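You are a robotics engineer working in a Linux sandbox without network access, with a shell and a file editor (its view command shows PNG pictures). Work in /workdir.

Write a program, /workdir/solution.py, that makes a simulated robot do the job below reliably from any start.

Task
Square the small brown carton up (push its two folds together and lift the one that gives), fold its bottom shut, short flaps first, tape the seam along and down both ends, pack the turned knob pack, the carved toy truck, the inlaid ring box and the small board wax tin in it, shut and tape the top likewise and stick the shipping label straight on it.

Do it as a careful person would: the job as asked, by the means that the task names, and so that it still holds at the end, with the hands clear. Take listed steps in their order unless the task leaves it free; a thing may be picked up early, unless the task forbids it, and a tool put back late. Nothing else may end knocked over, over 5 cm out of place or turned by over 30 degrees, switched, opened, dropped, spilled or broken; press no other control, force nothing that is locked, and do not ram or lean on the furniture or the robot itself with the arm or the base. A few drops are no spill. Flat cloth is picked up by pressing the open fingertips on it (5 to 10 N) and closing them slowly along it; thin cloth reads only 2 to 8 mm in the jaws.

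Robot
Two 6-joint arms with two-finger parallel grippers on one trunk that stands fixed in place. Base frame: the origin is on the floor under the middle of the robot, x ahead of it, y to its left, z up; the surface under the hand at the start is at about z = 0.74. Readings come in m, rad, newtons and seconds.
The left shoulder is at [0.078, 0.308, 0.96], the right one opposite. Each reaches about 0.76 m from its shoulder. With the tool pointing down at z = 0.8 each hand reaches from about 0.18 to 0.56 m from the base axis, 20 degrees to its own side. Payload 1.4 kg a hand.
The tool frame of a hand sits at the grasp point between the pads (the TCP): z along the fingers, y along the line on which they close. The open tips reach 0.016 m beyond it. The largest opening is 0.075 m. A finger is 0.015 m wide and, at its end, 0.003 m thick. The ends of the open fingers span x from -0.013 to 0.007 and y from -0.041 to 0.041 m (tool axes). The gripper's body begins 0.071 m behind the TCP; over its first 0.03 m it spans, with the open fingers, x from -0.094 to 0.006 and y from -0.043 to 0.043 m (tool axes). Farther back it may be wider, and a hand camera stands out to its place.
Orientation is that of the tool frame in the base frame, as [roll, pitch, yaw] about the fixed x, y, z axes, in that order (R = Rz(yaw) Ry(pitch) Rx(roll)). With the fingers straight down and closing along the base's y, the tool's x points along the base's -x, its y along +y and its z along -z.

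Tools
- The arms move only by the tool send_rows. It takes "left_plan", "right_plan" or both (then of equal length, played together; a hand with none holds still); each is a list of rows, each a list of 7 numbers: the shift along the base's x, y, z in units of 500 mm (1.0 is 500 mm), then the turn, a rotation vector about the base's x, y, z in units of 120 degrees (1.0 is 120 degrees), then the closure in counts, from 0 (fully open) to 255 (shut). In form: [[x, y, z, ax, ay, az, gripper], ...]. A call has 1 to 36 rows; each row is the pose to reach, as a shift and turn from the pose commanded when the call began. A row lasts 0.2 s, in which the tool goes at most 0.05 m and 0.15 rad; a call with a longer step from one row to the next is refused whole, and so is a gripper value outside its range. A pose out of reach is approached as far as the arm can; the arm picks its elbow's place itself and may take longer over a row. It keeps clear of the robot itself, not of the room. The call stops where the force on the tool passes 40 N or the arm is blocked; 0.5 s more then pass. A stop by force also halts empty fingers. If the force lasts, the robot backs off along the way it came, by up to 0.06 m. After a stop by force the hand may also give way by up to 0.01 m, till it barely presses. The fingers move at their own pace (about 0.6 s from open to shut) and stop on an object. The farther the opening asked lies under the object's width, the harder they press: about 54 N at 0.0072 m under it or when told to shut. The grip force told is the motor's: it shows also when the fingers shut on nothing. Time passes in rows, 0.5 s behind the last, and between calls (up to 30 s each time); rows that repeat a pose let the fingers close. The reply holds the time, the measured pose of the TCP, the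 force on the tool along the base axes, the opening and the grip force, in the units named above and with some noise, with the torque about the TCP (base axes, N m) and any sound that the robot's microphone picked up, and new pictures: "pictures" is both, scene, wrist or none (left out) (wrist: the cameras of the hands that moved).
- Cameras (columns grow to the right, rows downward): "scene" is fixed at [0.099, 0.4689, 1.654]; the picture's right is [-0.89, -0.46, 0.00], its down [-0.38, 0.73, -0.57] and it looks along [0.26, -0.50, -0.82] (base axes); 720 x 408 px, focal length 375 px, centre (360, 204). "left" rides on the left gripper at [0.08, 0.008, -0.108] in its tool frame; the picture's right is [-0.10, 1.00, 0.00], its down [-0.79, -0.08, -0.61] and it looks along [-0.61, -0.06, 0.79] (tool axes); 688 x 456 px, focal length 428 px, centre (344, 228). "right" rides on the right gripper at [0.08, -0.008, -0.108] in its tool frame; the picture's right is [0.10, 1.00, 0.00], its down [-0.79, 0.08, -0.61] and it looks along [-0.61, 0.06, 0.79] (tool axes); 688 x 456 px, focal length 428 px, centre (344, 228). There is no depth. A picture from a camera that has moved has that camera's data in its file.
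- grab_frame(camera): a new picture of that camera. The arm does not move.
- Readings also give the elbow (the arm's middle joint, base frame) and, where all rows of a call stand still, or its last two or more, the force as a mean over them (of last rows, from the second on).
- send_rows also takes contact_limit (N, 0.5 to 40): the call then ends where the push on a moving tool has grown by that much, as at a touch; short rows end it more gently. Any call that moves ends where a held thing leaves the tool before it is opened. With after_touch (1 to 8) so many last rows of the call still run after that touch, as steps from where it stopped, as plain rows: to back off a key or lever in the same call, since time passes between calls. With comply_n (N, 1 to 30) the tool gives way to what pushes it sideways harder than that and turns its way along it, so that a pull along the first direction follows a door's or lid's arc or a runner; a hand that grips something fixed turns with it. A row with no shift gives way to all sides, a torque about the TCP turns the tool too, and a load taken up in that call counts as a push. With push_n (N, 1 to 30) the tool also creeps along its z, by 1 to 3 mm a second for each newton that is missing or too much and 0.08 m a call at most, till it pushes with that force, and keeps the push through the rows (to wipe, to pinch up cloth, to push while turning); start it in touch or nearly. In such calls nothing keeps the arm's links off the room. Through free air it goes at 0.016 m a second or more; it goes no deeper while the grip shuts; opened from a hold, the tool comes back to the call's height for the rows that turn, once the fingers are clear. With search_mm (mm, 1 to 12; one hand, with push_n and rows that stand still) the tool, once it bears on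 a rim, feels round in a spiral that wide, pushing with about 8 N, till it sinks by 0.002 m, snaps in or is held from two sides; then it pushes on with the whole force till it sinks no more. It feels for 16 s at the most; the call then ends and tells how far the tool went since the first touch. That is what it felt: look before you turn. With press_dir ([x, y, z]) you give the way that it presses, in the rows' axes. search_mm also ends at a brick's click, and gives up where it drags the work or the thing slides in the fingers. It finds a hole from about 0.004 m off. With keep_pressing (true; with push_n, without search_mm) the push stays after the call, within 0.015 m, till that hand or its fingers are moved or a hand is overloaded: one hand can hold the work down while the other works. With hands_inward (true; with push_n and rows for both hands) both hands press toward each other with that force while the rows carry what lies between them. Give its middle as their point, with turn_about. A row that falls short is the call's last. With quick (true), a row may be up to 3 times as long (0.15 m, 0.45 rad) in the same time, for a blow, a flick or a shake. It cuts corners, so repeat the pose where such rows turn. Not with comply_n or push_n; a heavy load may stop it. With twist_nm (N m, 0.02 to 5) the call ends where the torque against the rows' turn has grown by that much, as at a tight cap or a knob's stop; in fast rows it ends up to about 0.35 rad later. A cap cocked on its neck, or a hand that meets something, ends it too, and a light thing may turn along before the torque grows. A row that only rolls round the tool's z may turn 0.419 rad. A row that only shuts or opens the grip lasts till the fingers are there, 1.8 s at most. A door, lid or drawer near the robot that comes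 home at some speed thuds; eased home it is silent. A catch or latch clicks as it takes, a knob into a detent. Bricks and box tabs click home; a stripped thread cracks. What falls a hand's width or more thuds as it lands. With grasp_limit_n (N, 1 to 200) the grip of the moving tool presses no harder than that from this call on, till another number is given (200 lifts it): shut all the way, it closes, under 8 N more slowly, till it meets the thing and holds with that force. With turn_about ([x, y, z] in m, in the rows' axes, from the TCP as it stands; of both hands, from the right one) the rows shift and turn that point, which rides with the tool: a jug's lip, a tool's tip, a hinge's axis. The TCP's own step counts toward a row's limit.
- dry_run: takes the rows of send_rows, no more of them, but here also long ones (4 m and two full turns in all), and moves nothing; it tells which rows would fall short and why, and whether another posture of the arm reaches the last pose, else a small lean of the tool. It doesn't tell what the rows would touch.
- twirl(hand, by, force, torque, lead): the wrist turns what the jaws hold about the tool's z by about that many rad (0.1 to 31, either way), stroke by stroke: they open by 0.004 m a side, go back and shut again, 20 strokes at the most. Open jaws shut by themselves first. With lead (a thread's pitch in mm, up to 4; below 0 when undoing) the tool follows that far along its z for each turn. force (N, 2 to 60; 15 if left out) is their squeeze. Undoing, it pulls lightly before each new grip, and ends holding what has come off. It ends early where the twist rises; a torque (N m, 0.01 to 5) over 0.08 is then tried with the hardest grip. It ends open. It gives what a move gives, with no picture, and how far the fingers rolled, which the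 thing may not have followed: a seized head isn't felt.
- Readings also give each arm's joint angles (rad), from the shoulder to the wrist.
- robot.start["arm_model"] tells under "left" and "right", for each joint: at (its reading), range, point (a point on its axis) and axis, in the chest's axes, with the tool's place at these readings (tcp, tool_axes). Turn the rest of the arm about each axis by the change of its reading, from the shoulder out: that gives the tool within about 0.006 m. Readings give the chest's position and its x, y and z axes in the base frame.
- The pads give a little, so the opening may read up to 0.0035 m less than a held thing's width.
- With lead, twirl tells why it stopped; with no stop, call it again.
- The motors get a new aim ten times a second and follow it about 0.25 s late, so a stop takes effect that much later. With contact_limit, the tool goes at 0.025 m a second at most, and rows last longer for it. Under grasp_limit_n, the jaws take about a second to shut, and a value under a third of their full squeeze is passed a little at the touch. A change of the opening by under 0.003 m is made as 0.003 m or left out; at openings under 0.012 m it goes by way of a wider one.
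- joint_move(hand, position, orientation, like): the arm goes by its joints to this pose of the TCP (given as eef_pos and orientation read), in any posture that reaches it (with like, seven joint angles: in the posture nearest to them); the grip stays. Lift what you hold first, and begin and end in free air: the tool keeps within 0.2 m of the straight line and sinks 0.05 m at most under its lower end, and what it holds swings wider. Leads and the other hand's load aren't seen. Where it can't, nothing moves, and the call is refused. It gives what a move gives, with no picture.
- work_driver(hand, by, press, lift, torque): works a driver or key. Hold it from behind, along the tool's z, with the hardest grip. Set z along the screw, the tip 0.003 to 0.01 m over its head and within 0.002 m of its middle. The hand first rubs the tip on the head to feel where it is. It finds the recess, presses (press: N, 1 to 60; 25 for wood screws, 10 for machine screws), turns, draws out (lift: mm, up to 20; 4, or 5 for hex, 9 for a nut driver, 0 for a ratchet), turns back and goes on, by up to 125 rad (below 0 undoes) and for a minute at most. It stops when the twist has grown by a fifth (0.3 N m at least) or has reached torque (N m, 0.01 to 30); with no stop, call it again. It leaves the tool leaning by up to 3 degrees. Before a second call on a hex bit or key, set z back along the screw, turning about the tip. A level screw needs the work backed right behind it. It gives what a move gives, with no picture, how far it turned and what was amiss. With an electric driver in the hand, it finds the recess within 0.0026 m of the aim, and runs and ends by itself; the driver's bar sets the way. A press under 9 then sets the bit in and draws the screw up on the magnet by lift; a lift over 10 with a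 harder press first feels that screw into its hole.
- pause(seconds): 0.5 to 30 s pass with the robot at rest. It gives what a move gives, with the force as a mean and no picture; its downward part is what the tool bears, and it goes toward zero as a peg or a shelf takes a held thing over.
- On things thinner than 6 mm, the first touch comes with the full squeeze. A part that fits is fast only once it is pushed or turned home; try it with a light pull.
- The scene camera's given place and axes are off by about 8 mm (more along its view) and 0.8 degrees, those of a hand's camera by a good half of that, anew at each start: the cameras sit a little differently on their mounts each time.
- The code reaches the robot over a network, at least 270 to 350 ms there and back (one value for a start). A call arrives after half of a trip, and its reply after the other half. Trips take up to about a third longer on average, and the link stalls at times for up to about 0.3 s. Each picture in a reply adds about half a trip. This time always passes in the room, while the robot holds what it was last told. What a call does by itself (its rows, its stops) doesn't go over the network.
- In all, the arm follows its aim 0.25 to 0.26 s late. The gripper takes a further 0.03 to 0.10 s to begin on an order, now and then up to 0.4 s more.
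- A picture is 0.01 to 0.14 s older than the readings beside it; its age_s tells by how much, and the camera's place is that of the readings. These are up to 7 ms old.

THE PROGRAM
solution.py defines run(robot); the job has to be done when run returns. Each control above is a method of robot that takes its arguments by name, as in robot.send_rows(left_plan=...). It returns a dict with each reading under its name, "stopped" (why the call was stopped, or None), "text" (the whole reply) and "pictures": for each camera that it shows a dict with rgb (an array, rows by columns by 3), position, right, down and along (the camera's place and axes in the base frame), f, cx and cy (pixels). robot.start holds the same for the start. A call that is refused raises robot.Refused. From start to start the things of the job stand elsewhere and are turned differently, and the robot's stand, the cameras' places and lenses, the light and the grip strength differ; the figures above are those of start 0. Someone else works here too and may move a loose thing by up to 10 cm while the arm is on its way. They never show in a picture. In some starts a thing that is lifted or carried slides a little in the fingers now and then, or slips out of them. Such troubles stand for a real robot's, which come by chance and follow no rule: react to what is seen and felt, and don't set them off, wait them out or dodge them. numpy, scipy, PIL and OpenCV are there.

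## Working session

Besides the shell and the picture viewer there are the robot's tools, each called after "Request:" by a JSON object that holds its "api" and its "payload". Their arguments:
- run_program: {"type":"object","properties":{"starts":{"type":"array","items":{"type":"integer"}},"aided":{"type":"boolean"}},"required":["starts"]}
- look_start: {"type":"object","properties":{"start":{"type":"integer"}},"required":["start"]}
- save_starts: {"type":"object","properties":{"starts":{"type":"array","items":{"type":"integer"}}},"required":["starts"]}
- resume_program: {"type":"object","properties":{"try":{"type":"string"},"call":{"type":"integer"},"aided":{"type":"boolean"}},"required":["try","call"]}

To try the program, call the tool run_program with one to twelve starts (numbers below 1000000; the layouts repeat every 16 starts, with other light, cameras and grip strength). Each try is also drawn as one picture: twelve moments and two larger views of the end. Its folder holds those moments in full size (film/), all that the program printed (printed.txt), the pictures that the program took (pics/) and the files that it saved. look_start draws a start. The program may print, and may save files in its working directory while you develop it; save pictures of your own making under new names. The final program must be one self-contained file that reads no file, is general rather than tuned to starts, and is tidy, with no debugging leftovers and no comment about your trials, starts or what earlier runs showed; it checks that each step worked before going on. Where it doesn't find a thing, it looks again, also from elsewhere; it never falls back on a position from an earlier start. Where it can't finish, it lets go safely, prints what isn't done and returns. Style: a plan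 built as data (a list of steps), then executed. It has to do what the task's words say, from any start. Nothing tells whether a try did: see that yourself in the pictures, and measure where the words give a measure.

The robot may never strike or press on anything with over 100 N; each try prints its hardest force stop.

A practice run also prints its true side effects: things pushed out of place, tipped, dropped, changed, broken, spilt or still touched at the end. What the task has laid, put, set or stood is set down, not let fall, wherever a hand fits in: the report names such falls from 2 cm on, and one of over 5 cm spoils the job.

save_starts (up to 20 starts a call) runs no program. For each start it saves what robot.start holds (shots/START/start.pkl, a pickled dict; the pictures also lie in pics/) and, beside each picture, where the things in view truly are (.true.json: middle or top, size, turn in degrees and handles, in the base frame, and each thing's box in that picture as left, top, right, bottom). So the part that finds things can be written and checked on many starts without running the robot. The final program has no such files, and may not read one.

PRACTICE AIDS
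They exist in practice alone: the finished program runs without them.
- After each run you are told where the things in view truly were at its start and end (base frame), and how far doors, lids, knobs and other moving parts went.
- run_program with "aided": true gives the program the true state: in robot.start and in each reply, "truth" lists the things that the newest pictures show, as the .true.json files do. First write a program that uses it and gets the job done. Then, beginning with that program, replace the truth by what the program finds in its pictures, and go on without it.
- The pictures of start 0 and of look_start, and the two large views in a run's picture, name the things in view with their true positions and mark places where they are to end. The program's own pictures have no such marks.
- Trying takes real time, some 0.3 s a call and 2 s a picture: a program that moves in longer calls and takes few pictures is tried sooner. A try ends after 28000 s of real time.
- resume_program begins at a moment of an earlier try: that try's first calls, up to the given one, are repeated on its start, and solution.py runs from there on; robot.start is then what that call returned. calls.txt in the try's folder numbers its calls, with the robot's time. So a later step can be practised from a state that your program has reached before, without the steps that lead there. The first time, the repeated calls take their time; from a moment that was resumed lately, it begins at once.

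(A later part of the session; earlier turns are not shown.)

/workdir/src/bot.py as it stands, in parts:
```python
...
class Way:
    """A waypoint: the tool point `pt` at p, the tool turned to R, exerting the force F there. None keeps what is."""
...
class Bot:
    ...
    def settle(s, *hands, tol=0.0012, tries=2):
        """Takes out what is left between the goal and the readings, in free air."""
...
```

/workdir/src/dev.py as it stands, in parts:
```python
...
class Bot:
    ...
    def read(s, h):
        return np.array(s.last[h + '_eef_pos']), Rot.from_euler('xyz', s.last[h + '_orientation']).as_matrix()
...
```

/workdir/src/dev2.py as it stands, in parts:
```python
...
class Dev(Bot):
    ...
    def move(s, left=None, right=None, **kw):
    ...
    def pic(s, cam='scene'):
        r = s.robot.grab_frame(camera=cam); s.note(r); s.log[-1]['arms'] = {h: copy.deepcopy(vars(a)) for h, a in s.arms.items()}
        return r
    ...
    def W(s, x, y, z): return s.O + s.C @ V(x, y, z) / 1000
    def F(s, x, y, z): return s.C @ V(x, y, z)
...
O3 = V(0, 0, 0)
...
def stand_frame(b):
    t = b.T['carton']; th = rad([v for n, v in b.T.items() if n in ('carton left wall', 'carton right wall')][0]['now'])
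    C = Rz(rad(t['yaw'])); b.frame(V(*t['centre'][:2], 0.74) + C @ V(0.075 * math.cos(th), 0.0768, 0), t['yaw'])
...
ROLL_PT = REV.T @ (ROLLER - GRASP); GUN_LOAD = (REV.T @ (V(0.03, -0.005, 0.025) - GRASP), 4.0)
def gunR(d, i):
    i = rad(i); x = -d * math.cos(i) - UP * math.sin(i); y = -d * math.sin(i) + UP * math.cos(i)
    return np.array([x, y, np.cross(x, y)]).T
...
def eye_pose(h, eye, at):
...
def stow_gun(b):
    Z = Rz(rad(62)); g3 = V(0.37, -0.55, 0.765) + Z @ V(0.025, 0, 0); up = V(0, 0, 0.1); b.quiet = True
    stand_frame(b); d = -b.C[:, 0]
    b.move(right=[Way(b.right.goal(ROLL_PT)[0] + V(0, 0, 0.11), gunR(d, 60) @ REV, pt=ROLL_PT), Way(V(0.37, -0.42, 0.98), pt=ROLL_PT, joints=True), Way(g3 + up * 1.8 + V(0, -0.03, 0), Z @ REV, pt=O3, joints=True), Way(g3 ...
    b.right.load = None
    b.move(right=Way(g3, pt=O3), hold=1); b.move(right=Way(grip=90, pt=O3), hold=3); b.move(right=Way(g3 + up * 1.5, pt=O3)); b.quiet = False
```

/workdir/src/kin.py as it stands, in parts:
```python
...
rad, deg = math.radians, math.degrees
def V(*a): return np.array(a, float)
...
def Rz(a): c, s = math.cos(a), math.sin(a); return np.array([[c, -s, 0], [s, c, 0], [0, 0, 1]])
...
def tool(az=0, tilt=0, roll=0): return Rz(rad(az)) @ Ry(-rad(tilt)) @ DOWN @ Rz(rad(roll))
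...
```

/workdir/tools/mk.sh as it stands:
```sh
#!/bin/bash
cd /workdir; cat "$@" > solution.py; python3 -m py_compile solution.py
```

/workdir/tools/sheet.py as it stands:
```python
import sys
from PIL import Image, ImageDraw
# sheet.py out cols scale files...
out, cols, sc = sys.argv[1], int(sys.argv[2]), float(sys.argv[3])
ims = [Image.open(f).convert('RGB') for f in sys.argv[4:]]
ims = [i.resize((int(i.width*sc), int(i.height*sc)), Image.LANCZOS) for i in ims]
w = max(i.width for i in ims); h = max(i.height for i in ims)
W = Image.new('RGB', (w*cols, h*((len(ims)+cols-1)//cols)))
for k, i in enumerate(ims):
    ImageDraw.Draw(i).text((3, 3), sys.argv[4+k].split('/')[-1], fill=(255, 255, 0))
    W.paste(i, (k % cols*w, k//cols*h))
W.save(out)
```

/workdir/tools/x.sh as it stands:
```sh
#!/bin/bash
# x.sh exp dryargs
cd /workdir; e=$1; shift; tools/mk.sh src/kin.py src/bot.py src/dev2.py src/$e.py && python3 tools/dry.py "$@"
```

View /workdir/runs/055_start9/pics/216_scene.png

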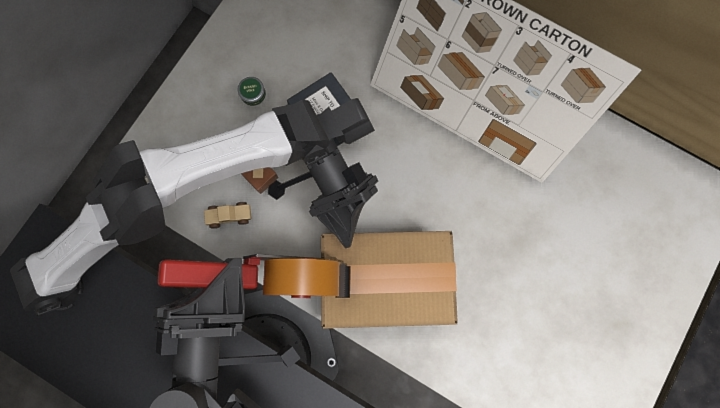

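```bash
cd /workdir; for e in e16 e17 e18 e21 e22; do echo "== $e"; cat src/$e.py; done; for r in 038 039 040 041 042 043; do echo "== $r"; tail -14 runs/${r}_start9/printed.txt | cut -c1-150; done
```

```text
== e16
def make(robot): return Dev(robot, 9, ('034_start9', 118))
def main(b):
    W, F = b.W, b.F; stand_frame(b); H = 176.5
    def at(h, phi, back=0, f=0, grip=None, **k):
        s, a, x, r = (-1, 75, -100, 45) if h == 'left' else (1, 58, 100, 54)
        R = lean_out(b, h, a, s * phi); p = W(x, s * (76.8 - r * math.sin(rad(phi))), H + r * math.cos(rad(phi)))
        return Way(p - R[:, 2] * back / 1000, R, grip, F=(0, 0, -f), pt=O3, **k)
    def far(phi, f, r=60, **k):
        a = rad(phi)
        return Free('right', W(45, 76.8 - r * math.sin(a) + 4 * math.cos(a), H + r * math.cos(a) + 3 * math.sin(a)), lean_out(b, 'right', 35), 255, F=F(0, -f * math.cos(a), -f * math.sin(a)), **k)
    b.move(left=at('left', 70, f=1), right=Way(b.right.goal()[0] + V(0, 0, 0.04), grip=255))
    b.move(right=[far(20, 0, 100, joints=True), far(25, 0)], hold=1)
    for a, f in ((45, 2), (60, 3), (75, 5), (90, 6)):
        b.move(right=far(a, f), step=0.012, hold=1)
    b.move(left=at('left', 50), step=0.012, turn=0.08)
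    b.move(left=at('left', 50, grip=200), hold=2)
    b.move(left=at('left', 50, 50))
    Rl = lean_out(b, 'left', 65)
    b.move(left=[Way(W(-140, -10, 255), Rl, 100, joints=True), Way(W(-85, -8, 245))], hold=1); b.settle('left')
    for y, z, f in ((-8, 215, 2), (-2, 195, 5), (0, 181, 8)):
        b.move(left=Way(W(-85, y, z), F=(0, 0, -f)), step=0.01, hold=2)
    b.move(right=Way(F=F(0, 0, -5)), hold=10)
    b.move(right=Way(W(70, 10, 260)), hold=1); b.pic()
    fetch_gun(b); stand_frame(b)
    b.move(right=Way(W(190, 0, 170), gunR(-b.C[:, 0], 66) @ REV, pt=ROLL_PT, joints=True), turn=0.08, hold=2)
== e17
def make(robot): return Dev(robot, 9, ('038_start9', 162))
def main(b):
    W, F = b.W, b.F; stand_frame(b); d = -b.C[:, 0]; b.mute = ('carton left bottom flap', 'carton right bottom flap', 'carton left wall', 'carton right wall')
    RP = ROLL_PT - V(0.009, 0, 0)
    def gun(x, z, i, fx=0, fz=0, y=0): return Way(W(x, y, z), gunR(d, i) @ REV, pt=RP, F=F(fx, 0, fz))
    b.move(left=Way(W(-95, 0, 195)), hold=1)
    b.move(left=[Way(W(-220, 0, 200)), Way(V(0.45, 0.22, 0.91), Rot.from_euler('xyz', (172, 42, 71), degrees=True).as_matrix(), 0, pt=O3, joints=True)], hold=1)
    b.move(right=[gun(-50, 192, 55, 0, -5), gun(-100, 192, 45, 0, -5)], step=0.012, hold=1); b.pic('left')
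    b.move(right=[gun(-116, 191, 42, 0, -3), gun(-124, 184, 42, 0, -2), gun(-126, 170, 42, 1, -1)], step=0.008, hold=1); b.pic('left')
    b.move(right=[gun(-126, 130, 42, 1, -1)], step=0.008, hold=1); b.pic('left')
    for i in (52, 62, 72, 82):
        b.move(right=[gun(-126, 130, i, 1, -1)], step=0.008, turn=0.06, hold=1)
    b.pic('left')
    b.move(right=[gun(-150, 125, 82)], step=0.008, hold=1); b.pic('left'); b.pic()
== e18
def make(robot): return Dev(robot, 9, ('039_start9', 178))
def main(b):
    stand_frame(b); W = b.W
    b.move(left=Way(V(0.36, 0.36, 0.92), tool(0, 5), pt=O3, joints=True)); stow_gun(b)
    b.move(left=eye_pose('left', W(-340, 40, 230), W(-113, 0, 150)), right=eye_pose('right', W(340, 40, 260), W(113, 0, 150)), hold=1, pictures='both')
== e21
def make(robot): return Dev(robot, 9, ('044_start9', 203))
def main(b):
    stand_frame(b); W, F = b.W, b.F; b.mute = ('carton left bottom flap', 'carton right bottom flap', 'carton left wall', 'carton right wall', 'carton back bottom flap', 'carton front bottom flap')
    yaw0 = b.T['carton']['yaw']; c0 = W(0, -22, 0)
    def at(h, c, yaw, z, rho, out=0, f=0, **k):
        C = Rz(rad(yaw)); R = C @ Rx(rad(rho)) @ Rz(rad(0 if h == 'left' else 180)) @ (tool(0, 62, 0) if h == 'left' else tool(0, 50, 180))
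        return Way(V(*c[:2], 0.74 + z / 1000) - C[:, 0] * SIDE[h] * (0.1135 + 0.003 + out / 1000), R, 255, F=C[:, 0] * SIDE[h] * f, **k)
    both = lambda *a, **k: {h: at(h, *a, **k) for h in HANDS}
    b.move(**both(c0, yaw0, 140, 40, 35, joints=True), hold=1)
    b.move(**both(c0, yaw0, 95, 40, 20), hold=1); b.settle(*HANDS)
    b.move(**both(c0, yaw0, 95, 40, 0, 2), step=0.01, hold=1)
    b.move(**both(c0, yaw0, 95, 40, 0, 12), step=0.01, hold=3); b.pic()
    c1 = V(0.39, -0.13)
    mid = lambda k: c0[:2] + (c1 - c0[:2]) * k
    for k, z, r in ((0.1, 105, 35), (0.3, 118, 28), (0.6, 130, 20), (1, 142, 10), (1, 152, 0)):
        b.move(**both(mid(k), yaw0, z, r, 0, 12), step=0.008, turn=0.08, hold=2)
    b.pic()
    for f in (9, 7):
        b.move(**both(c1, yaw0, 152, 0, 0, f), hold=3)
== e22
def make(robot): return Dev(robot, 9, ('044_start9', 203))
def main(b):
    b.mute = tuple(b.T) + ('carton left top flap', 'carton right top flap', 'carton front top flap', 'carton back top flap', 'carton left wall', 'carton right wall'); b.quiet = True
    def at(h, z, out=0, f=0, g=255, **k):
        C = b.C; R = C @ Rx(rad(10)) @ Rz(rad(0 if h == 'left' else 180)) @ (tool(0, 62, 0) if h == 'left' else tool(0, 50, 180))
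        return Way(b.W(-SIDE[h] * (116.5 + out), 0, z), R, g, F=C[:, 0] * SIDE[h] * f, **k)
    both = lambda *a, **k: {h: at(h, *a, **k) for h in HANDS}
    def rep():
        print(f"  t={b.last['time_s']:.1f}", *[f"{h[0]} {b.arms[h].pose()[0][2]*1000-740:.0f} F{fmt(b.C.T @ b.arms[h].exerts())} {fmt(b.last[h+'_wrist_force'])}" for h in HANDS], *[fmt((V(*b.T[n]['centre']) - V(0,0,.866)) * 1000) for n in ('carton left wall', 'carton right wall') if n in b.T])
    stand_frame(b)
    b.move(**both(140, 35, joints=True), hold=1)
    for g, f in ((255, 12), (255, 19), (50, 12), (50, 19)):
        stand_frame(b); print('grip', g, 'f', f)
        b.move(**both(130, 15, 0, g), hold=2); b.settle(*HANDS)
        b.move(**both(130, 0, 2, g), step=0.01, hold=1)
        b.move(**both(130, 0, f, g), step=0.01, hold=3); rep()
        b.move(**both(160, 0, f, g), step=0.015); rep()
        for k in range(3): b.move(left=Way(F=b.C[:, 0] * f)); rep()
        b.move(**both(130, 0, f, g), step=0.015); rep()
        b.move(**both(130, 15, 0, g))
== 038
#150 l [-86 -4 183] F[-3 -1 -11] gap 45.6 bb=90 fb=90 lb=90 lW=90 rb=90 rW=90 c[286 -105 866] -95 t90
#151 r [145 -0 135] F[0 1 -0] gap 21.8 bb=90 fb=90 lb=90 lW=90 rb=90 rW=90 c[286 -105 866] -95 t90
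#152 r [128 -2 132] F[-1 2 -1] gap 21.8 bb=90 fb=90 lb=90 lW=90 rb=90 rW=90 c[286 -105 866] -95 t90
#153 r [123 -1 136] F[-2 3 -1] gap 21.8 bb=90 fb=90 lb=90 lW=90 rb=90 rW=90 c[287 -103 868] -95 t90
#155 r [121 -2 172] F[-2 4 -2] gap 21.8 bb=90 fb=90 lb=90 lW=90 rb=90 rW=90 c[287 -102 869] -95 t90
#156 r [110 -5 181] F[0 1 -3] gap 21.8 bb=90 fb=90 lb=90 lW=90 rb=90 rW=90 c[287 -105 866] -95 t90
#157 r [88 -6 182] F[-1 -0 -2] gap 21.8 bb=90 fb=90 lb=90 lW=90 rb=90 rW=90 c[287 -105 866] -95 t90
#159 r [50 -6 183] F[-1 -0 -2] gap 21.8 bb=90 fb=90 lb=90 lW=90 rb=90 rW=90 c[287 -105 866] -95 t90
#161 r [9 -4 184] F[-1 -0 -3] gap 21.8 bb=90 fb=90 lb=90 lW=90 rb=90 rW=90 c[287 -105 866] -95 t90
== 039
#163 l [-91 -4 198] F[-2 -1 1] gap 45.6 bb=90 fb=90 c[287 -105 866] -95 t90
#164 l [-334 55 177] F[-1 -0 0] bb=90 fb=90 c[287 -105 866] -95 t90
#165 r [-89 -2 195] F[-1 -0 -6] gap 21.8 bb=90 fb=90 c[287 -105 866] -95 t90 heard: rip, rip
#167 r [-120 -1 170] F[0 -0 -0] gap 21.8 bb=90 bt=1 fb=90 ft=1 lt=1 c[286 -110 866] -95 t90 heard: rip
#169 r [-119 -3 133] F[0 0 0] gap 21.8 bb=90 bt=1 fb=90 ft=1 lt=1 c[286 -112 866] -95 t90
#171 r [-118 -2 127] F[0 0 0] gap 21.8 bb=90 bt=1 fb=90 ft=1 lt=1 c[286 -113 866] -95 t90
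#172 r [-119 -1 126] F[1 0 -0] gap 21.8 bb=90 bt=1 fb=90 ft=1 lt=1 c[285 -121 866] -94 t90
#173 r [-119 -0 126] F[1 -0 -0] gap 21.8 bb=90 bt=1 fb=90 ft=1 lt=1 c[284 -133 866] -94 t90
#174 r [-116 -2 127] F[0 1 -2] gap 21.8 bb=90 bt=1 fb=90 ft=1 lt=1 c[283 -151 866] -93 t90
#176 r [-153 -0 128] F[0 0 0] gap 21.8 bb=90 bt=1 fb=90 ft=1 lt=1 c[283 -151 866] -93 t90 heard: snap
== 040
  NOTE None ['right hand out of reach, approached as far as the arm can: row 9 (row 9: the arm would meet the other arm; short by 0.003 m and 0.017 ra
TROUBLE the right arm cannot reach [ 0.382 -0.528  0.765] [-0.88  1.31  2.49 -2.24  0.75 -0.68]
== 041
TROUBLE the left arm cannot reach [0.4  0.33 0.92] [-0.31  0.48  1.55  1.49  0.91 -2.29]
== 042
#179 l [-511 -29 185] F[-0 1 -3] bb=90 bt=1 fb=90 lb=90 lt=1 lW=90 rb=90 c[283 -151 866] -93 t90
#186 l [-212 15 187] F[-0 -0 1] r [223 18 199] F[-0 0 -0] bb=90 bt=1 fb=90 lb=90 lt=1 lW=90 rb=90 rW=90 c[287 -127 866] -93 t90
== 043
#182 l [-116 3 141] F[-2 -1 2] r [124 19 327] F[0 -7 1] gap 21.8 bb=90 bt=1 fb=90 lt=1 c[282 -159 866] -93 t90
#183 l [-115 2 141] F[-1 -1 2] r [133 0 119] F[-2 2 -2] gap 21.8 bb=90 bt=1 fb=90 lt=1 c[283 -154 866] -94 t90
#184 r [132 -3 125] F[-2 2 -1] gap 21.8 bb=90 bt=1 fb=90 lt=1 c[281 -153 867] -94 t90
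#185 l [-115 2 141] F[3 -1 2] r [128 -2 128] F[-5 4 -3] gap 21.8 bb=90 bt=1 fb=90 lt=1 c[281 -153 868] -94 t90
#186 r [125 1 141] F[-5 6 -5] gap 21.8 bb=90 bt=1 fb=90 lt=1 c[283 -154 874] -94 t90
#187 l [-117 1 140] F[0 -1 2] r [126 -0 138] F[-2 2 -2] gap 21.8 bb=90 bt=1 fb=90 lt=1 c[280 -152 866] -94 t90 heard: rip
#188 r [126 -3 144] F[-2 2 -1] gap 21.8 bb=90 bt=1 fb=90 lt=1 c[280 -152 866] -94 t90
#189 l [-116 1 141] F[4 -1 2] r [123 -3 144] F[-6 2 -1] gap 21.8 bb=90 bt=1 fb=90 lt=1 c[280 -152 866] -94 t90
#190 r [123 -7 148] F[-5 1 -0] gap 21.8 bb=90 bt=1 fb=90 lt=1 c[276 -152 868] -94 t90
#191 l [-115 1 142] F[4 -1 2] r [124 -7 149] F[-7 3 -2] gap 21.8 bb=90 bt=1 fb=90 ft=1 lt=1 c[278 -152 869] -94 t90
#192 r [123 -4 163] F[-6 1 -0] gap 21.8 bb=90 bt=1 fb=90 ft=1 lt=1 c[279 -153 873] -94 t90
#193 l [-116 3 144] F[-2 -1 0] r [199 -4 168] F[0 2 -2] gap 21.8 bb=90 bt=1 fb=90 ft=1 lt=1 c[278 -154 866] -95 t90
#194 l [-167 -2 154] F[-3 -1 2] bb=90 bt=1 fb=90 lt=1 c[278 -154 866] -95 t90
#202 r [222 18 199] F[-0 0 0] bb=90 fb=90 lt=1 c[278 -154 866] -95 t90
```

```bash
cd /workdir; cat > src/e29.py <<'EOF'
def make(robot): return Dev(robot, 9, ('055_start9', 159))
def main(b):
    stand_frame(b); W, F = b.W, b.F; d = -b.C[:, 0]; b.mute = ('carton left bottom flap', 'carton right bottom flap', 'carton left wall', 'carton right wall')
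    RP = ROLL_PT - V(0.007, 0, 0); az = deg(math.atan2(d[1], d[0]))
    def gun(x, z, i, fx=0, fz=0, y=0, **k): return Way(W(x, y, z), gunR(d, i) @ REV, pt=RP, F=F(fx, 0, fz), **k)
    b.move(right=[gun(0, 192, 62, 0, -4), gun(-60, 192, 50, 0, -4), gun(-108, 192, 42, -0.5, -4)], step=0.01)
    b.move(right=[gun(-122, 190, 40, -0.5, -2.5), gun(-130, 182, 40, 0, -1)], step=0.006)
    b.move(right=[gun(-128, 168, 40, 0.5, -1)], step=0.006)
    b.move(right=[gun(-126, 150, 40, 2, -1)], step=0.006)
    b.move(right=[gun(-126, 120, 40, 2, -1)], step=0.006, hold=1); b.pic()
    b.move(right=[gun(-165, 125, 44)], step=0.008, hold=1)
    b.move(left=Way(W(-70, 52, 220)), hold=1)
    b.move(left=Way(V(0.36, 0.3, 0.95), tool(0, 5), pt=O3, joints=True)); 
    b.move(right=[gun(-180, 225, 60)], step=0.012, hold=1)
    b.move(right=[gun(-100, 260, 60)], step=0.012, hold=1)
    stow_gun(b); stand_frame(b)
    b.move(left=eye_pose('left', W(-330, 100, 260), W(-113, 0, 150)), right=eye_pose('right', W(320, 100, 260), W(113, 0, 150)), hold=1, pictures='both')
EOF
tools/x.sh e29 055_start9 159
```

```text
#170 r [-100 14 293] F[-1 -2 -2] gap 21.8 bb=90 fb=90 c[303 -222 866] -58 t90
TROUBLE the right arm cannot reach [ 0.521 -0.336  0.939] [-0.1   1.17  0.24  2.16  1.37 -2.63]
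```

```bash
cd /workdir; cat tools/dry.py; python3 - <<'EOF'
import re
s=open('src/e29.py').read()
s=s.replace("    stow_gun(b); stand_frame(b)\n","""    Z = Rz(rad(62)); g3 = V(0.37, -0.55, 0.765) + Z @ V(0.025, 0, 0); up = V(0, 0, 0.1)
    b.move(right=[Way(g3 + up * 2.2 + V(0, 0.03, 0), Z @ REV, pt=O3, joints=True), Way(g3 + up / 12, pt=O3)], turn=0.1, hold=1); b.settle('right')
    b.right.load = None
    b.move(right=Way(g3, pt=O3), hold=1); b.move(right=Way(grip=90, pt=O3), hold=3); b.move(right=Way(g3 + up * 1.5, pt=O3)); stand_frame(b)
""")
open('src/e29.py','w').write(s)
EOF
tools/x.sh e29 055_start9 159
```

```text
# runs solution.py against an ideal robot to catch slips before a real try
import runpy, sys, pickle, numpy as np
from scipy.spatial.transform import Rotation as Rot
class R:
    Refused=Exception
    def __init__(s,st): s.start=st; s.st=dict(st); s.st['truth']=st.get('truth',[]); s.st['stopped']=None
    def send_rows(s,**k):
        for h in('left','right'):
            if h+'_plan' in k:
                P=np.array(k[h+'_plan']);assert len(P)<=36
                s.st[h+'_eef_pos']=np.array(s.st[h+'_eef_pos'])+P[-1,:3]*0.5
                s.st[h+'_orientation']=(Rot.from_rotvec(P[-1,3:6]*np.radians(120))*Rot.from_euler('xyz',s.st[h+'_orientation'])).as_euler('xyz')
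        return dict(s.st,text='')
    def grab_frame(s,**k): return dict(s.st)
    def pause(s,**k): return dict(s.st)
if len(sys.argv)>2: st=[a for a in pickle.load(open(f'/workdir/runs/{sys.argv[1]}/log.pkl','rb')) if a.get('n',-1)<=int(sys.argv[2]) and 'left_eef_pos' in a][-1]
else:
    st=pickle.load(open(f'/workdir/shots/{sys.argv[1]}/start.pkl','rb')); sys.path.insert(0,'/workdir/tools'); import truth; st['truth']=list(truth.things(sys.argv[1]).values())
import os,io,contextlib; os.chdir('/tmp'); o=io.StringIO()
with contextlib.redirect_stdout(o): runpy.run_path('/workdir/solution.py')['run'](R(st))
L=o.getvalue().split('\n')
print(*[L[i]+' '+L[i+1][:5] for i in range(len(L)) if 'TIGHT' in L[i]],sep='\n')
print('dry ok' if 'TROUBLE' not in o.getvalue() else '\n'.join(L[-3:]))

#177 r [307 -180 183] F[1 2 -4] gap 21.8 bb=90 fb=90 c[303 -222 866] -58 t90
TROUBLE the right arm cannot reach [ 0.521 -0.336  0.939] [-0.1   1.17  0.24  2.16  1.37 -2.63]
```

```bash
cd /workdir; sed -i "s/eye_pose('right', W(320, 100, 260), W(113, 0, 150))/eye_pose('right', W(300, 20, 240), W(113, 0, 150))/" src/e29.py; tools/x.sh e29 055_start9 159
```

```text
#177 r [307 -180 183] F[1 2 -4] gap 21.8 bb=90 fb=90 c[303 -222 866] -58 t90
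TROUBLE the right arm cannot reach [ 0.472 -0.328  0.922] [-0.47  0.92  1.3   1.77  0.55  2.03]
```

```bash
cd /workdir; sed -i "s/, right=eye_pose('right', W(300, 20, 240), W(113, 0, 150))//" src/e29.py; tools/x.sh e29 055_start9 159
```

```text
dry ok
```

Request:
{"api": "resume_program", "payload": {"try": "055_start9", "call": 159, "aided": true}}

```text
start 9: the program ran to its end; ended at 404 s after 16 calls; force stops 0; side effects: none; picture: runs/056_start9/film.png
truly, at the start (base frame, m): small brown carton middle [0.464, -0.133, 0.742], turned -95.0 degrees; turned knob pack middle [0.32, 0.332, 0.758], turned -18.0 degrees; small brown carton inside top [0.419, -0.129, 0.818], turned -95.0 degrees; carved toy truck middle [0.323, 0.158, 0.759], turned -51.0 degrees; inlaid ring box middle [0.426, 0.146, 0.759], turned -104.0 degrees; small board wax tin middle [0.573, 0.263, 0.755], turned -50.0 degrees; shipping label middle [0.575, 0.106, 0.815], turned -115.0 degrees; small brown carton left bottom flap middle [0.382, -0.091, 0.748], turned to 0.0 degrees (shut 90.0, open 0.0); small brown carton front bottom flap middle [0.375, -0.125, 0.742], turned to 0.0 degrees (shut 90.0, open 0.0); small brown carton left wall middle [0.467, -0.098, 0.748], turned to 2.0 degrees (shut 90.0, open 0.0); small brown carton back bottom flap middle [0.362, -0.274, 0.751], turned to 0.0 degrees (shut 90.0, open 0.0); small brown carton left top flap middle [0.552, -0.106, 0.748], turned to 0.0 degrees (shut 90.0, open 0.0); small brown carton back wall middle [0.45, -0.283, 0.751], turned to 178.0 degrees (shut 90.0, open 0.0); small brown carton front top flap middle [0.552, -0.141, 0.742], turned to 0.0 degrees (shut 90.0, open 0.0);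 label feeder middle [0.599, 0.095, 0.777], turned -115.0 degrees; small brown carton back top flap middle [0.538, -0.291, 0.751], turned to 0.0 degrees (shut 90.0, open 0.0)
truly, at the end (base frame, m): small brown carton middle [0.308, -0.235, 0.866], turned -56.0 degrees; turned knob pack middle [0.32, 0.332, 0.758], turned -18.0 degrees; small brown carton inside top [0.372, -0.193, 0.911], turned -56.0 degrees; carved toy truck middle [0.323, 0.158, 0.759], turned -51.0 degrees; inlaid ring box middle [0.426, 0.146, 0.759], turned -104.0 degrees; small board wax tin middle [0.573, 0.263, 0.755], turned -50.0 degrees; shipping label middle [0.575, 0.106, 0.815], turned -115.0 degrees; small brown carton left bottom flap middle [0.332, -0.132, 0.913], turned to 90.1 degrees (shut 90.0, open 0.0); small brown carton left wall middle [0.311, -0.1, 0.866], turned to 89.5 degrees (shut 90.0, open 0.0); small brown carton back bottom flap middle [0.412, -0.168, 0.94], turned to 53.2 degrees (shut 90.0, open 0.0); small brown carton front bottom flap middle [0.334, -0.218, 0.94], turned to 53.2 degrees (shut 90.0, open 0.0); small brown carton back wall middle [0.437, -0.151, 0.866], turned to 90.5 degrees (shut 90.0, open 0.0); small brown carton left top flap middle [0.311, -0.1, 0.782], turned to 1.1 degrees (shut 90.0, open 0.0); small brown carton right wall middle [0.435, -0.286, 0.866], turned to 89.5 degrees (shut 90.0, open 0.0); small brown carton right bottom flap middle [0.414, -0.254, 0.915], turned to 87.5 degrees (shut 90.0, open 0.0); small brown carton right top flap middle [0.434, -0.286, 0.782], turned to 0.0 degrees (shut 90.0, open 0.0)
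truly, parts that move: small brown carton left bottom flap turns from 90 (shut) to 0 (open) degrees: 0 at the start, 0 to 90.2 on the way, 90.1 at the end; small brown carton front bottom flap turns from 90 (shut) to 0 (open) degrees: 0 at the start, 0 to 84.9 on the way, 53.2 at the end; small brown carton left wall turns from 90 (shut) to 0 (open) degrees: 2 at the start, 2 to 89.5 on the way, 89.5 at the end; small brown carton back bottom flap turns from 90 (shut) to 0 (open) degrees: 0 at the start, 0 to 83.8 on the way, 53.2 at the end; small brown carton left top flap turns from 90 (shut) to 0 (open) degrees: 0 at the start, 0 to 1.1 on the way, 1.1 at the end; small brown carton back wall turns from 90 (shut) to 0 (open) degrees: 178 at the start, 90.5 to 178 on the way, 90.5 at the end; small brown carton front top flap turns from 90 (shut) to 0 (open) degrees: 0 at the start, 0 to 0 on the way, 0 at the end; small brown carton back top flap turns from 90 (shut) to 0 (open) degrees: 0 at the start, 0 to 0 on the way, 0 at the end
#160 r [-71 7 287] F[5 6 -24] bb=56 fb=53 c[308 -235 866] -57 t90
#161 r [-89 7 294] F[5 6 -24] bb=56 fb=53 c[308 -235 866] -57 t90
#162 r [-85 5 283] F[6 6 -24] bb=56 fb=53 c[308 -235 866] -57 t90
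#163 r [-71 -0 268] F[5 4 -22] bb=56 fb=53 c[308 -235 866] -57 t90
#164 r [-69 -1 240] F[5 4 -23] bb=56 fb=53 c[308 -235 866] -57 t90
#166 r [-119 8 238] F[4 6 -25] bb=56 fb=53 c[308 -235 866] -57 t90
#167 l [-27 49 265] F[-38 3 -35] bb=53 fb=53 c[308 -235 866] -56 t90
#168 l [-386 256 273] F[1 4 -28] bb=53 fb=53 c[308 -235 866] -56 t90
#169 r [-120 9 326] F[3 10 -30] bb=53 fb=53 c[308 -235 866] -56 t90
#170 r [-40 13 366] F[2 11 -26] bb=53 fb=53 c[308 -235 866] -56 t90
  NOTE None ['right hand out of reach, approached as far as the arm can: row 30 (row 30: joint 4 at its end (1 is at the shoulder); short by 0.007 m and 0.052 rad)']
#171 r [232 -113 302] F[1 -0 -4] bb=53 fb=53 c[308 -235 866] -56 t90
#172 r [286 -176 24] F[0 0 -1] bb=53 fb=53 c[308 -235 866] -56 t90
#173 r [291 -167 25] F[-0 -2 -1] gap 48.7 bb=53 fb=53 c[308 -235 866] -56 t90
#174 r [285 -170 172] F[1 -1 -1] gap 49.0 bb=53 fb=53 c[308 -235 866] -56 t90
#175 l [-180 42 264] F[8 6 -16] bb=53 fb=53 lt=1 c[308 -235 866] -56 t90
```

```bash
cd /workdir; python3 - <<'EOF'
a=open('src/e28.py').read().split('\n'); b=open('src/e29.py').read().split('\n')
i=[k for k,l in enumerate(a) if 'gun(0, 192, 62' in l][0]; j=[k for k,l in enumerate(b) if 'gun(0, 192, 62' in l][0]
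open('src/e30.py','w').write('\n'.join(a[:i]+b[j:]))
EOF
tools/x.sh e30 054_start9 153
```

```text
dry ok
```

Request:
{"api": "resume_program", "payload": {"try": "054_start9", "call": 153, "aided": true}}

```text
start 9: the program ran to its end; ended at 408 s after 25 calls; force stops 0; side effects: none; picture: runs/057_start9/film.png
truly, at the start (base frame, m): small brown carton middle [0.464, -0.133, 0.742], turned -95.0 degrees; turned knob pack middle [0.32, 0.332, 0.758], turned -18.0 degrees; small brown carton inside top [0.419, -0.129, 0.818], turned -95.0 degrees; carved toy truck middle [0.323, 0.158, 0.759], turned -51.0 degrees; inlaid ring box middle [0.426, 0.146, 0.759], turned -104.0 degrees; small board wax tin middle [0.573, 0.263, 0.755], turned -50.0 degrees; shipping label middle [0.575, 0.106, 0.815], turned -115.0 degrees; small brown carton left bottom flap middle [0.382, -0.091, 0.748], turned to 0.0 degrees (shut 90.0, open 0.0); small brown carton front bottom flap middle [0.375, -0.125, 0.742], turned to 0.0 degrees (shut 90.0, open 0.0); small brown carton left wall middle [0.467, -0.098, 0.748], turned to 2.0 degrees (shut 90.0, open 0.0); small brown carton back bottom flap middle [0.362, -0.274, 0.751], turned to 0.0 degrees (shut 90.0, open 0.0); small brown carton left top flap middle [0.552, -0.106, 0.748], turned to 0.0 degrees (shut 90.0, open 0.0); small brown carton back wall middle [0.45, -0.283, 0.751], turned to 178.0 degrees (shut 90.0, open 0.0); small brown carton front top flap middle [0.552, -0.141, 0.742], turned to 0.0 degrees (shut 90.0, open 0.0); label feeder middle [0.599, 0.095, 0.777], turned -115.0 degrees; small brown carton back top flap middle [0.538, -0.291, 0.751], turned to 0.0 degrees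 (shut 90.0, open 0.0)
truly, at the end (base frame, m): small brown carton middle [0.305, -0.222, 0.866], turned -58.0 degrees; turned knob pack middle [0.32, 0.332, 0.758], turned -18.0 degrees; small brown carton inside top [0.37, -0.181, 0.911], turned -58.0 degrees; carved toy truck middle [0.323, 0.158, 0.759], turned -51.0 degrees; inlaid ring box middle [0.426, 0.146, 0.759], turned -104.0 degrees; small board wax tin middle [0.573, 0.263, 0.755], turned -50.0 degrees; shipping label middle [0.575, 0.106, 0.815], turned -115.0 degrees; small brown carton left wall middle [0.31, -0.087, 0.866], turned to 89.6 degrees (shut 90.0, open 0.0); small brown carton left bottom flap middle [0.33, -0.119, 0.913], turned to 90.2 degrees (shut 90.0, open 0.0); red tape gun middle [0.391, -0.47, 0.769], turned 62.0 degrees; small brown carton left top flap middle [0.31, -0.087, 0.782], turned to 1.1 degrees (shut 90.0, open 0.0); small brown carton back bottom flap middle [0.403, -0.161, 0.917], turned to 90.3 degrees (shut 90.0, open 0.0); small brown carton back wall middle [0.435, -0.14, 0.866], turned to 90.4 degrees (shut 90.0, open 0.0); small brown carton front bottom flap middle [0.337, -0.201, 0.917], turned to 90.2 degrees (shut 90.0, open 0.0); small brown carton right wall middle [0.43, -0.275, 0.866], turned to 89.6 degrees (shut 90.0, open 0.0); small brown carton back top flap middle [0.435, -0.14, 0.778], turned to 0.1 degrees (shut 90.0, open 0.0)
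truly, parts that move: small brown carton left bottom flap turns from 90 (shut) to 0 (open) degrees: 0 at the start, 0 to 90.4 on the way, 90.2 at the end; small brown carton front bottom flap turns from 90 (shut) to 0 (open) degrees: 0 at the start, 0 to 90.3 on the way, 90.2 at the end; small brown carton left wall turns from 90 (shut) to 0 (open) degrees: 2 at the start, 2 to 89.7 on the way, 89.6 at the end; small brown carton back bottom flap turns from 90 (shut) to 0 (open) degrees: 0 at the start, 0 to 90.3 on the way, 90.3 at the end; small brown carton left top flap turns from 90 (shut) to 0 (open) degrees: 0 at the start, 0 to 1.1 on the way, 1.1 at the end; small brown carton back wall turns from 90 (shut) to 0 (open) degrees: 178 at the start, 90.3 to 178 on the way, 90.4 at the end; small brown carton front top flap turns from 90 (shut) to 0 (open) degrees: 0 at the start, 0 to 0 on the way, 0 at the end; small brown carton back top flap turns from 90 (shut) to 0 (open) degrees: 0 at the start, 0 to 0.1 on the way, 0.1 at the end
#154 r [123 -1 122] F[-3 2 -1] gap 21.8 bb=90 fb=90 c[305 -222 866] -58 t90
#155 r [121 -0 176] F[-3 0 -0] gap 21.8 bb=90 fb=90 c[305 -222 866] -58 t90
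#156 r [51 -5 186] F[-0 1 -5] gap 21.8 bb=90 fb=90 c[305 -222 866] -58 t90 heard: rip, rip
#157 l [-69 -4 216] F[2 -0 -1] gap 39.6 bb=90 fb=90 c[305 -222 866] -58 t90
#158 l [-70 49 206] F[-2 1 1] bb=90 fb=90 c[305 -222 866] -58 t90
#159 l [-72 49 183] F[-1 0 -8] bb=90 fb=90 c[303 -223 866] -58 t90
#161 r [-114 -2 183] F[0 0 -2] gap 21.8 bb=90 fb=90 c[303 -223 866] -58 t90 heard: snap
#162 r [-131 -2 176] F[-0 -0 1] gap 21.8 bb=90 fb=90 c[303 -223 866] -58 t90
#163 r [-126 -3 166] F[-0 -0 1] gap 21.8 bb=90 fb=90 c[303 -223 866] -58 t90
#164 r [-120 -2 149] F[1 -1 0] gap 21.8 bb=90 fb=90 c[303 -223 866] -58 t90
#165 r [-121 -2 118] F[1 -1 -0] gap 21.8 bb=90 fb=90 c[303 -223 866] -58 t90
#167 r [-164 -1 125] F[-0 -0 1] gap 21.8 bb=90 fb=90 c[303 -223 866] -58 t90
#168 l [-69 47 222] F[-4 1 2] bb=90 fb=90 c[304 -223 866] -58 t90
#169 l [-415 242 216] F[1 1 -4] bb=90 fb=90 c[304 -223 866] -58 t90
#170 r [-179 -1 226] F[0 1 -0] gap 21.8 bb=90 fb=90 c[304 -223 866] -58 t90
#171 r [-100 -1 261] F[0 0 0] gap 21.8 bb=90 fb=90 c[304 -223 866] -58 t90
#173 r [303 -174 36] F[-0 0 -1] gap 21.8 bb=90 fb=90 c[305 -222 866] -58 t90
#174 r [300 -175 18] F[-0 0 -1] gap 21.8 bb=90 fb=90 c[305 -222 866] -58 t90
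#175 r [300 -175 25] F[0 1 -0] gap 21.8 bb=90 fb=90 c[305 -222 866] -58 t90
#176 r [299 -175 25] F[0 1 -0] gap 48.7 bb=90 fb=90 c[305 -222 866] -58 t90
#177 r [298 -173 174] F[0 0 0] gap 48.7 bb=90 fb=90 c[305 -222 866] -58 t90
#178 l [-219 45 207] F[3 1 -5] bb=90 fb=90 lt=1 c[305 -222 866] -58 t90
```

```bash
cd /workdir; ls runs/057_start9/pics; python3 tools/sheet.py pics/a.png 2 1 $(ls runs/057_start9/pics/*.png | head -4)
```

```text
212_scene.json
212_scene.png
218_scene.json
218_scene.png
231_left.json
231_left.png
231_scene.json
231_scene.png
```

View /workdir/pics/a.png

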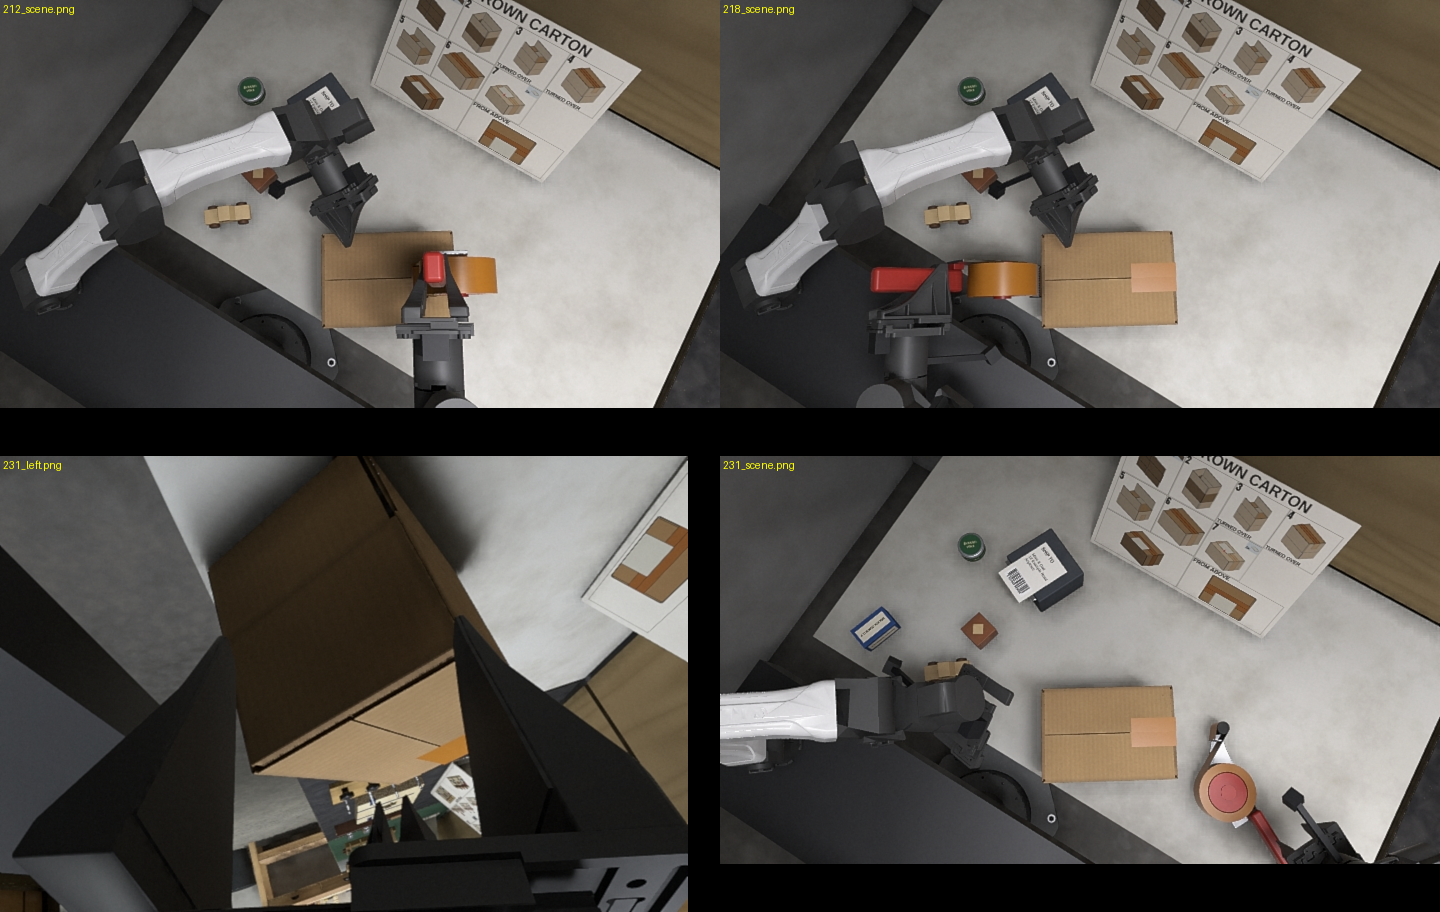

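```bash
cd /workdir; cat > src/e31.py <<'EOF'
def make(robot): return Dev(robot, 9, ('054_start9', 153))
def main(b):
    stand_frame(b); W, F = b.W, b.F; d = -b.C[:, 0]; b.mute = ('carton left bottom flap', 'carton right bottom flap', 'carton left wall', 'carton right wall')
    RP = ROLL_PT - V(0.007, 0, 0); az = deg(math.atan2(d[1], d[0]))
    def gun(x, z, i, fx=0, fz=0, y=0, **k): return Way(W(x, y, z), gunR(d, i) @ REV, pt=RP, F=F(fx, 0, fz), **k)
    P = dict(pictures='wrist')
    b.move(right=[gun(132, 118, 88), gun(126, 118, 88, -3)], step=0.01, hold=2, **P)
    b.move(right=gun(126, 147, 88, -3), step=0.008)
    b.move(right=gun(126, 175, 88, -3), step=0.008, **P)
    b.move(right=[gun(122, 188, 86, -2, -2), gun(110, 192, 82, 0, -5)], step=0.008, **P)
    b.move(right=[gun(80, 192, 80, 0, -5)], step=0.008)
    b.move(right=[gun(50, 192, 78, 0, -5)], step=0.008, **P)
    b.move(left=Way(W(-70, 0, 215)), hold=3)
    Rl = tool(az - 180 - 60, 70, -45)
    b.move(left=[Way(W(-110, 70, 230), Rl, 255, joints=True), Way(W(-70, 52, 200))], hold=1)
    b.move(left=Way(W(-70, 52, 180), F=(0, 0, -8)), step=0.01, hold=1)
    for x, i in ((25, 70), (0, 62), (-30, 56), (-60, 50), (-85, 46), (-108, 42)):
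        b.move(right=gun(x, 192, i, 0, -4), step=0.01, **(P if x in (0, -60) else {}))
    b.move(right=[gun(-122, 190, 40, -0.5, -2.5), gun(-130, 182, 40, 0, -1)], step=0.006, **P)
    b.move(right=[gun(-128, 168, 40, 0.5, -1)], step=0.006)
    b.move(right=[gun(-126, 150, 40, 2, -1)], step=0.006)
    b.move(right=[gun(-126, 120, 40, 2, -1)], step=0.006, hold=1, **P)
    for x in (-145, -165, -185, -205): b.move(right=[gun(x, 120, 40)], step=0.008, **(P if x in (-165, -205) else {}))
EOF
tools/x.sh e31 054_start9 153
```

```text
dry ok
```

Request:
{"api": "resume_program", "payload": {"try": "054_start9", "call": 153, "aided": true}}

```text
start 9: the program ran to its end; ended at 388 s after 23 calls; force stops 0; side effects: gp carton back bottom is still touched; gp gun is still touched; picture: runs/058_start9/film.png
truly, at the start (base frame, m): small brown carton middle [0.464, -0.133, 0.742], turned -95.0 degrees; turned knob pack middle [0.32, 0.332, 0.758], turned -18.0 degrees; small brown carton inside top [0.419, -0.129, 0.818], turned -95.0 degrees; carved toy truck middle [0.323, 0.158, 0.759], turned -51.0 degrees; inlaid ring box middle [0.426, 0.146, 0.759], turned -104.0 degrees; small board wax tin middle [0.573, 0.263, 0.755], turned -50.0 degrees; shipping label middle [0.575, 0.106, 0.815], turned -115.0 degrees; small brown carton left bottom flap middle [0.382, -0.091, 0.748], turned to 0.0 degrees (shut 90.0, open 0.0); small brown carton front bottom flap middle [0.375, -0.125, 0.742], turned to 0.0 degrees (shut 90.0, open 0.0); small brown carton left wall middle [0.467, -0.098, 0.748], turned to 2.0 degrees (shut 90.0, open 0.0); small brown carton back bottom flap middle [0.362, -0.274, 0.751], turned to 0.0 degrees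 (shut 90.0, open 0.0); small brown carton left top flap middle [0.552, -0.106, 0.748], turned to 0.0 degrees (shut 90.0, open 0.0); small brown carton back wall middle [0.45, -0.283, 0.751], turned to 178.0 degrees (shut 90.0, open 0.0); small brown carton front top flap middle [0.552, -0.141, 0.742], turned to 0.0 degrees (shut 90.0, open 0.0); label feeder middle [0.599, 0.095, 0.777], turned -115.0 degrees; small brown carton back top flap middle [0.538, -0.291, 0.751], turned to 0.0 degrees (shut 90.0, open 0.0)
truly, at the end (base frame, m): small brown carton middle [0.303, -0.223, 0.866], turned -58.0 degrees; small brown carton inside top [0.368, -0.182, 0.911], turned -58.0 degrees; carved toy truck middle [0.323, 0.158, 0.759], turned -51.0 degrees; inlaid ring box middle [0.426, 0.146, 0.759], turned -104.0 degrees; small board wax tin middle [0.573, 0.263, 0.755], turned -50.0 degrees; shipping label middle [0.575, 0.106, 0.815], turned -115.0 degrees; small brown carton left bottom flap middle [0.329, -0.12, 0.913], turned to 90.2 degrees (shut 90.0, open 0.0); small brown carton back bottom flap middle [0.401, -0.161, 0.917], turned to 90.3 degrees (shut 90.0, open 0.0); red tape gun middle [0.217, 0.06, 0.988], turned -58.0 degrees; small brown carton back wall middle [0.434, -0.141, 0.866], turned to 90.4 degrees (shut 90.0, open 0.0); small brown carton left wall middle [0.309, -0.087, 0.866], turned to 89.6 degrees (shut 90.0, open 0.0); small brown carton front bottom flap middle [0.336, -0.202, 0.917], turned to 90.1 degrees (shut 90.0, open 0.0); small brown carton right bottom flap middle [0.408, -0.244, 0.913], turned to 90.0 degrees (shut 90.0, open 0.0); small brown carton right wall middle [0.429, -0.276, 0.866], turned to 89.6 degrees (shut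 90.0, open 0.0); label feeder middle [0.599, 0.095, 0.777], turned -115.0 degrees; carton leaflet middle [0.815, -0.155, 0.873], turned -90.0 degrees
truly, parts that move: small brown carton left bottom flap turns from 90 (shut) to 0 (open) degrees: 0 at the start, 0 to 90.4 on the way, 90.2 at the end; small brown carton front bottom flap turns from 90 (shut) to 0 (open) degrees: 0 at the start, 0 to 90.3 on the way, 90.1 at the end; small brown carton left wall turns from 90 (shut) to 0 (open) degrees: 2 at the start, 2 to 89.7 on the way, 89.6 at the end; small brown carton back bottom flap turns from 90 (shut) to 0 (open) degrees: 0 at the start, 0 to 90.3 on the way, 90.3 at the end; small brown carton left top flap turns from 90 (shut) to 0 (open) degrees: 0 at the start, 0 to 0 on the way, 0 at the end; small brown carton back wall turns from 90 (shut) to 0 (open) degrees: 178 at the start, 90.3 to 178 on the way, 90.4 at the end; small brown carton front top flap turns from 90 (shut) to 0 (open) degrees: 0 at the start, 0 to 0 on the way, 0 at the end; small brown carton back top flap turns from 90 (shut) to 0 (open) degrees: 0 at the start, 0 to 0 on the way, 0 at the end
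#154 r [123 -1 122] F[-3 2 -1] gap 21.8 bb=90 fb=90 c[305 -222 866] -58 t90
#155 r [122 -1 146] F[-3 -0 0] gap 21.8 bb=90 fb=90 c[305 -222 866] -58 t90
#156 r [122 -0 173] F[-3 -0 0] gap 21.8 bb=90 fb=90 c[305 -222 866] -58 t90
#157 r [117 -7 181] F[-1 1 -3] gap 21.8 bb=90 fb=90 c[305 -222 866] -58 t90
#158 r [91 -4 186] F[-1 -0 -3] gap 21.8 bb=90 fb=90 c[305 -222 866] -58 t90 heard: rip
#159 r [52 -6 186] F[-0 2 -6] gap 21.8 bb=90 fb=90 c[305 -222 866] -58 t90 heard: rip
#160 l [-70 -4 219] F[2 -0 -2] gap 39.6 bb=90 fb=90 c[305 -222 866] -58 t90
#161 l [-67 47 208] F[-4 1 1] bb=90 fb=90 c[305 -222 866] -58 t90
#162 l [-72 47 183] F[-2 1 -7] bb=90 fb=90 c[303 -223 866] -58 t90
#163 r [26 -6 187] F[0 1 -4] gap 21.8 bb=90 fb=90 c[303 -223 866] -58 t90
#164 r [3 -4 187] F[-1 -2 -2] gap 21.8 bb=90 fb=90 c[303 -223 866] -58 t90 heard: rip
#165 r [-26 -4 186] F[-0 0 -3] gap 21.8 bb=90 fb=90 c[303 -223 866] -58 t90 heard: rip
#166 r [-55 -5 186] F[-1 -0 -3] gap 21.8 bb=90 fb=90 c[303 -223 866] -58 t90 heard: rip
#167 r [-79 -6 187] F[-1 0 -3] gap 21.8 bb=90 fb=90 c[303 -223 866] -58 t90
#168 r [-104 -6 187] F[-0 1 -3] gap 21.8 bb=90 fb=90 c[303 -223 866] -58 t90
#169 r [-131 -3 176] F[-1 -0 1] gap 21.8 bb=90 fb=90 c[303 -223 866] -58 t90 heard: snap
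#170 r [-127 -2 164] F[0 0 0] gap 21.8 bb=90 fb=90 c[303 -223 866] -58 t90
#171 r [-120 -3 149] F[1 -0 -0] gap 21.8 bb=90 fb=90 c[303 -223 866] -58 t90
#172 r [-121 -3 121] F[1 -0 -0] gap 21.8 bb=90 fb=90 c[303 -223 866] -58 t90
#173 r [-142 -1 122] F[-1 -0 0] gap 21.8 bb=90 fb=90 c[303 -223 866] -58 t90
#174 r [-164 -1 121] F[-0 -0 1] gap 21.8 bb=90 fb=90 c[303 -223 866] -58 t90
#175 r [-184 -0 121] F[-0 -0 0] gap 21.8 bb=90 fb=90 c[303 -223 866] -58 t90
#176 r [-205 -1 122] F[0 0 0] gap 21.8 bb=90 fb=90 c[303 -223 866] -58 t90
```

```bash
cd /workdir; ls runs/058_start9/pics | grep png; python3 tools/sheet.py pics/a.png 3 0.72 $(ls runs/058_start9/pics/*right.png | head -9)
```

```text
205_right.png
207_right.png
208_right.png
210_right.png
216_right.png
218_right.png
221_right.png
224_right.png
226_right.png
229_right.png
```

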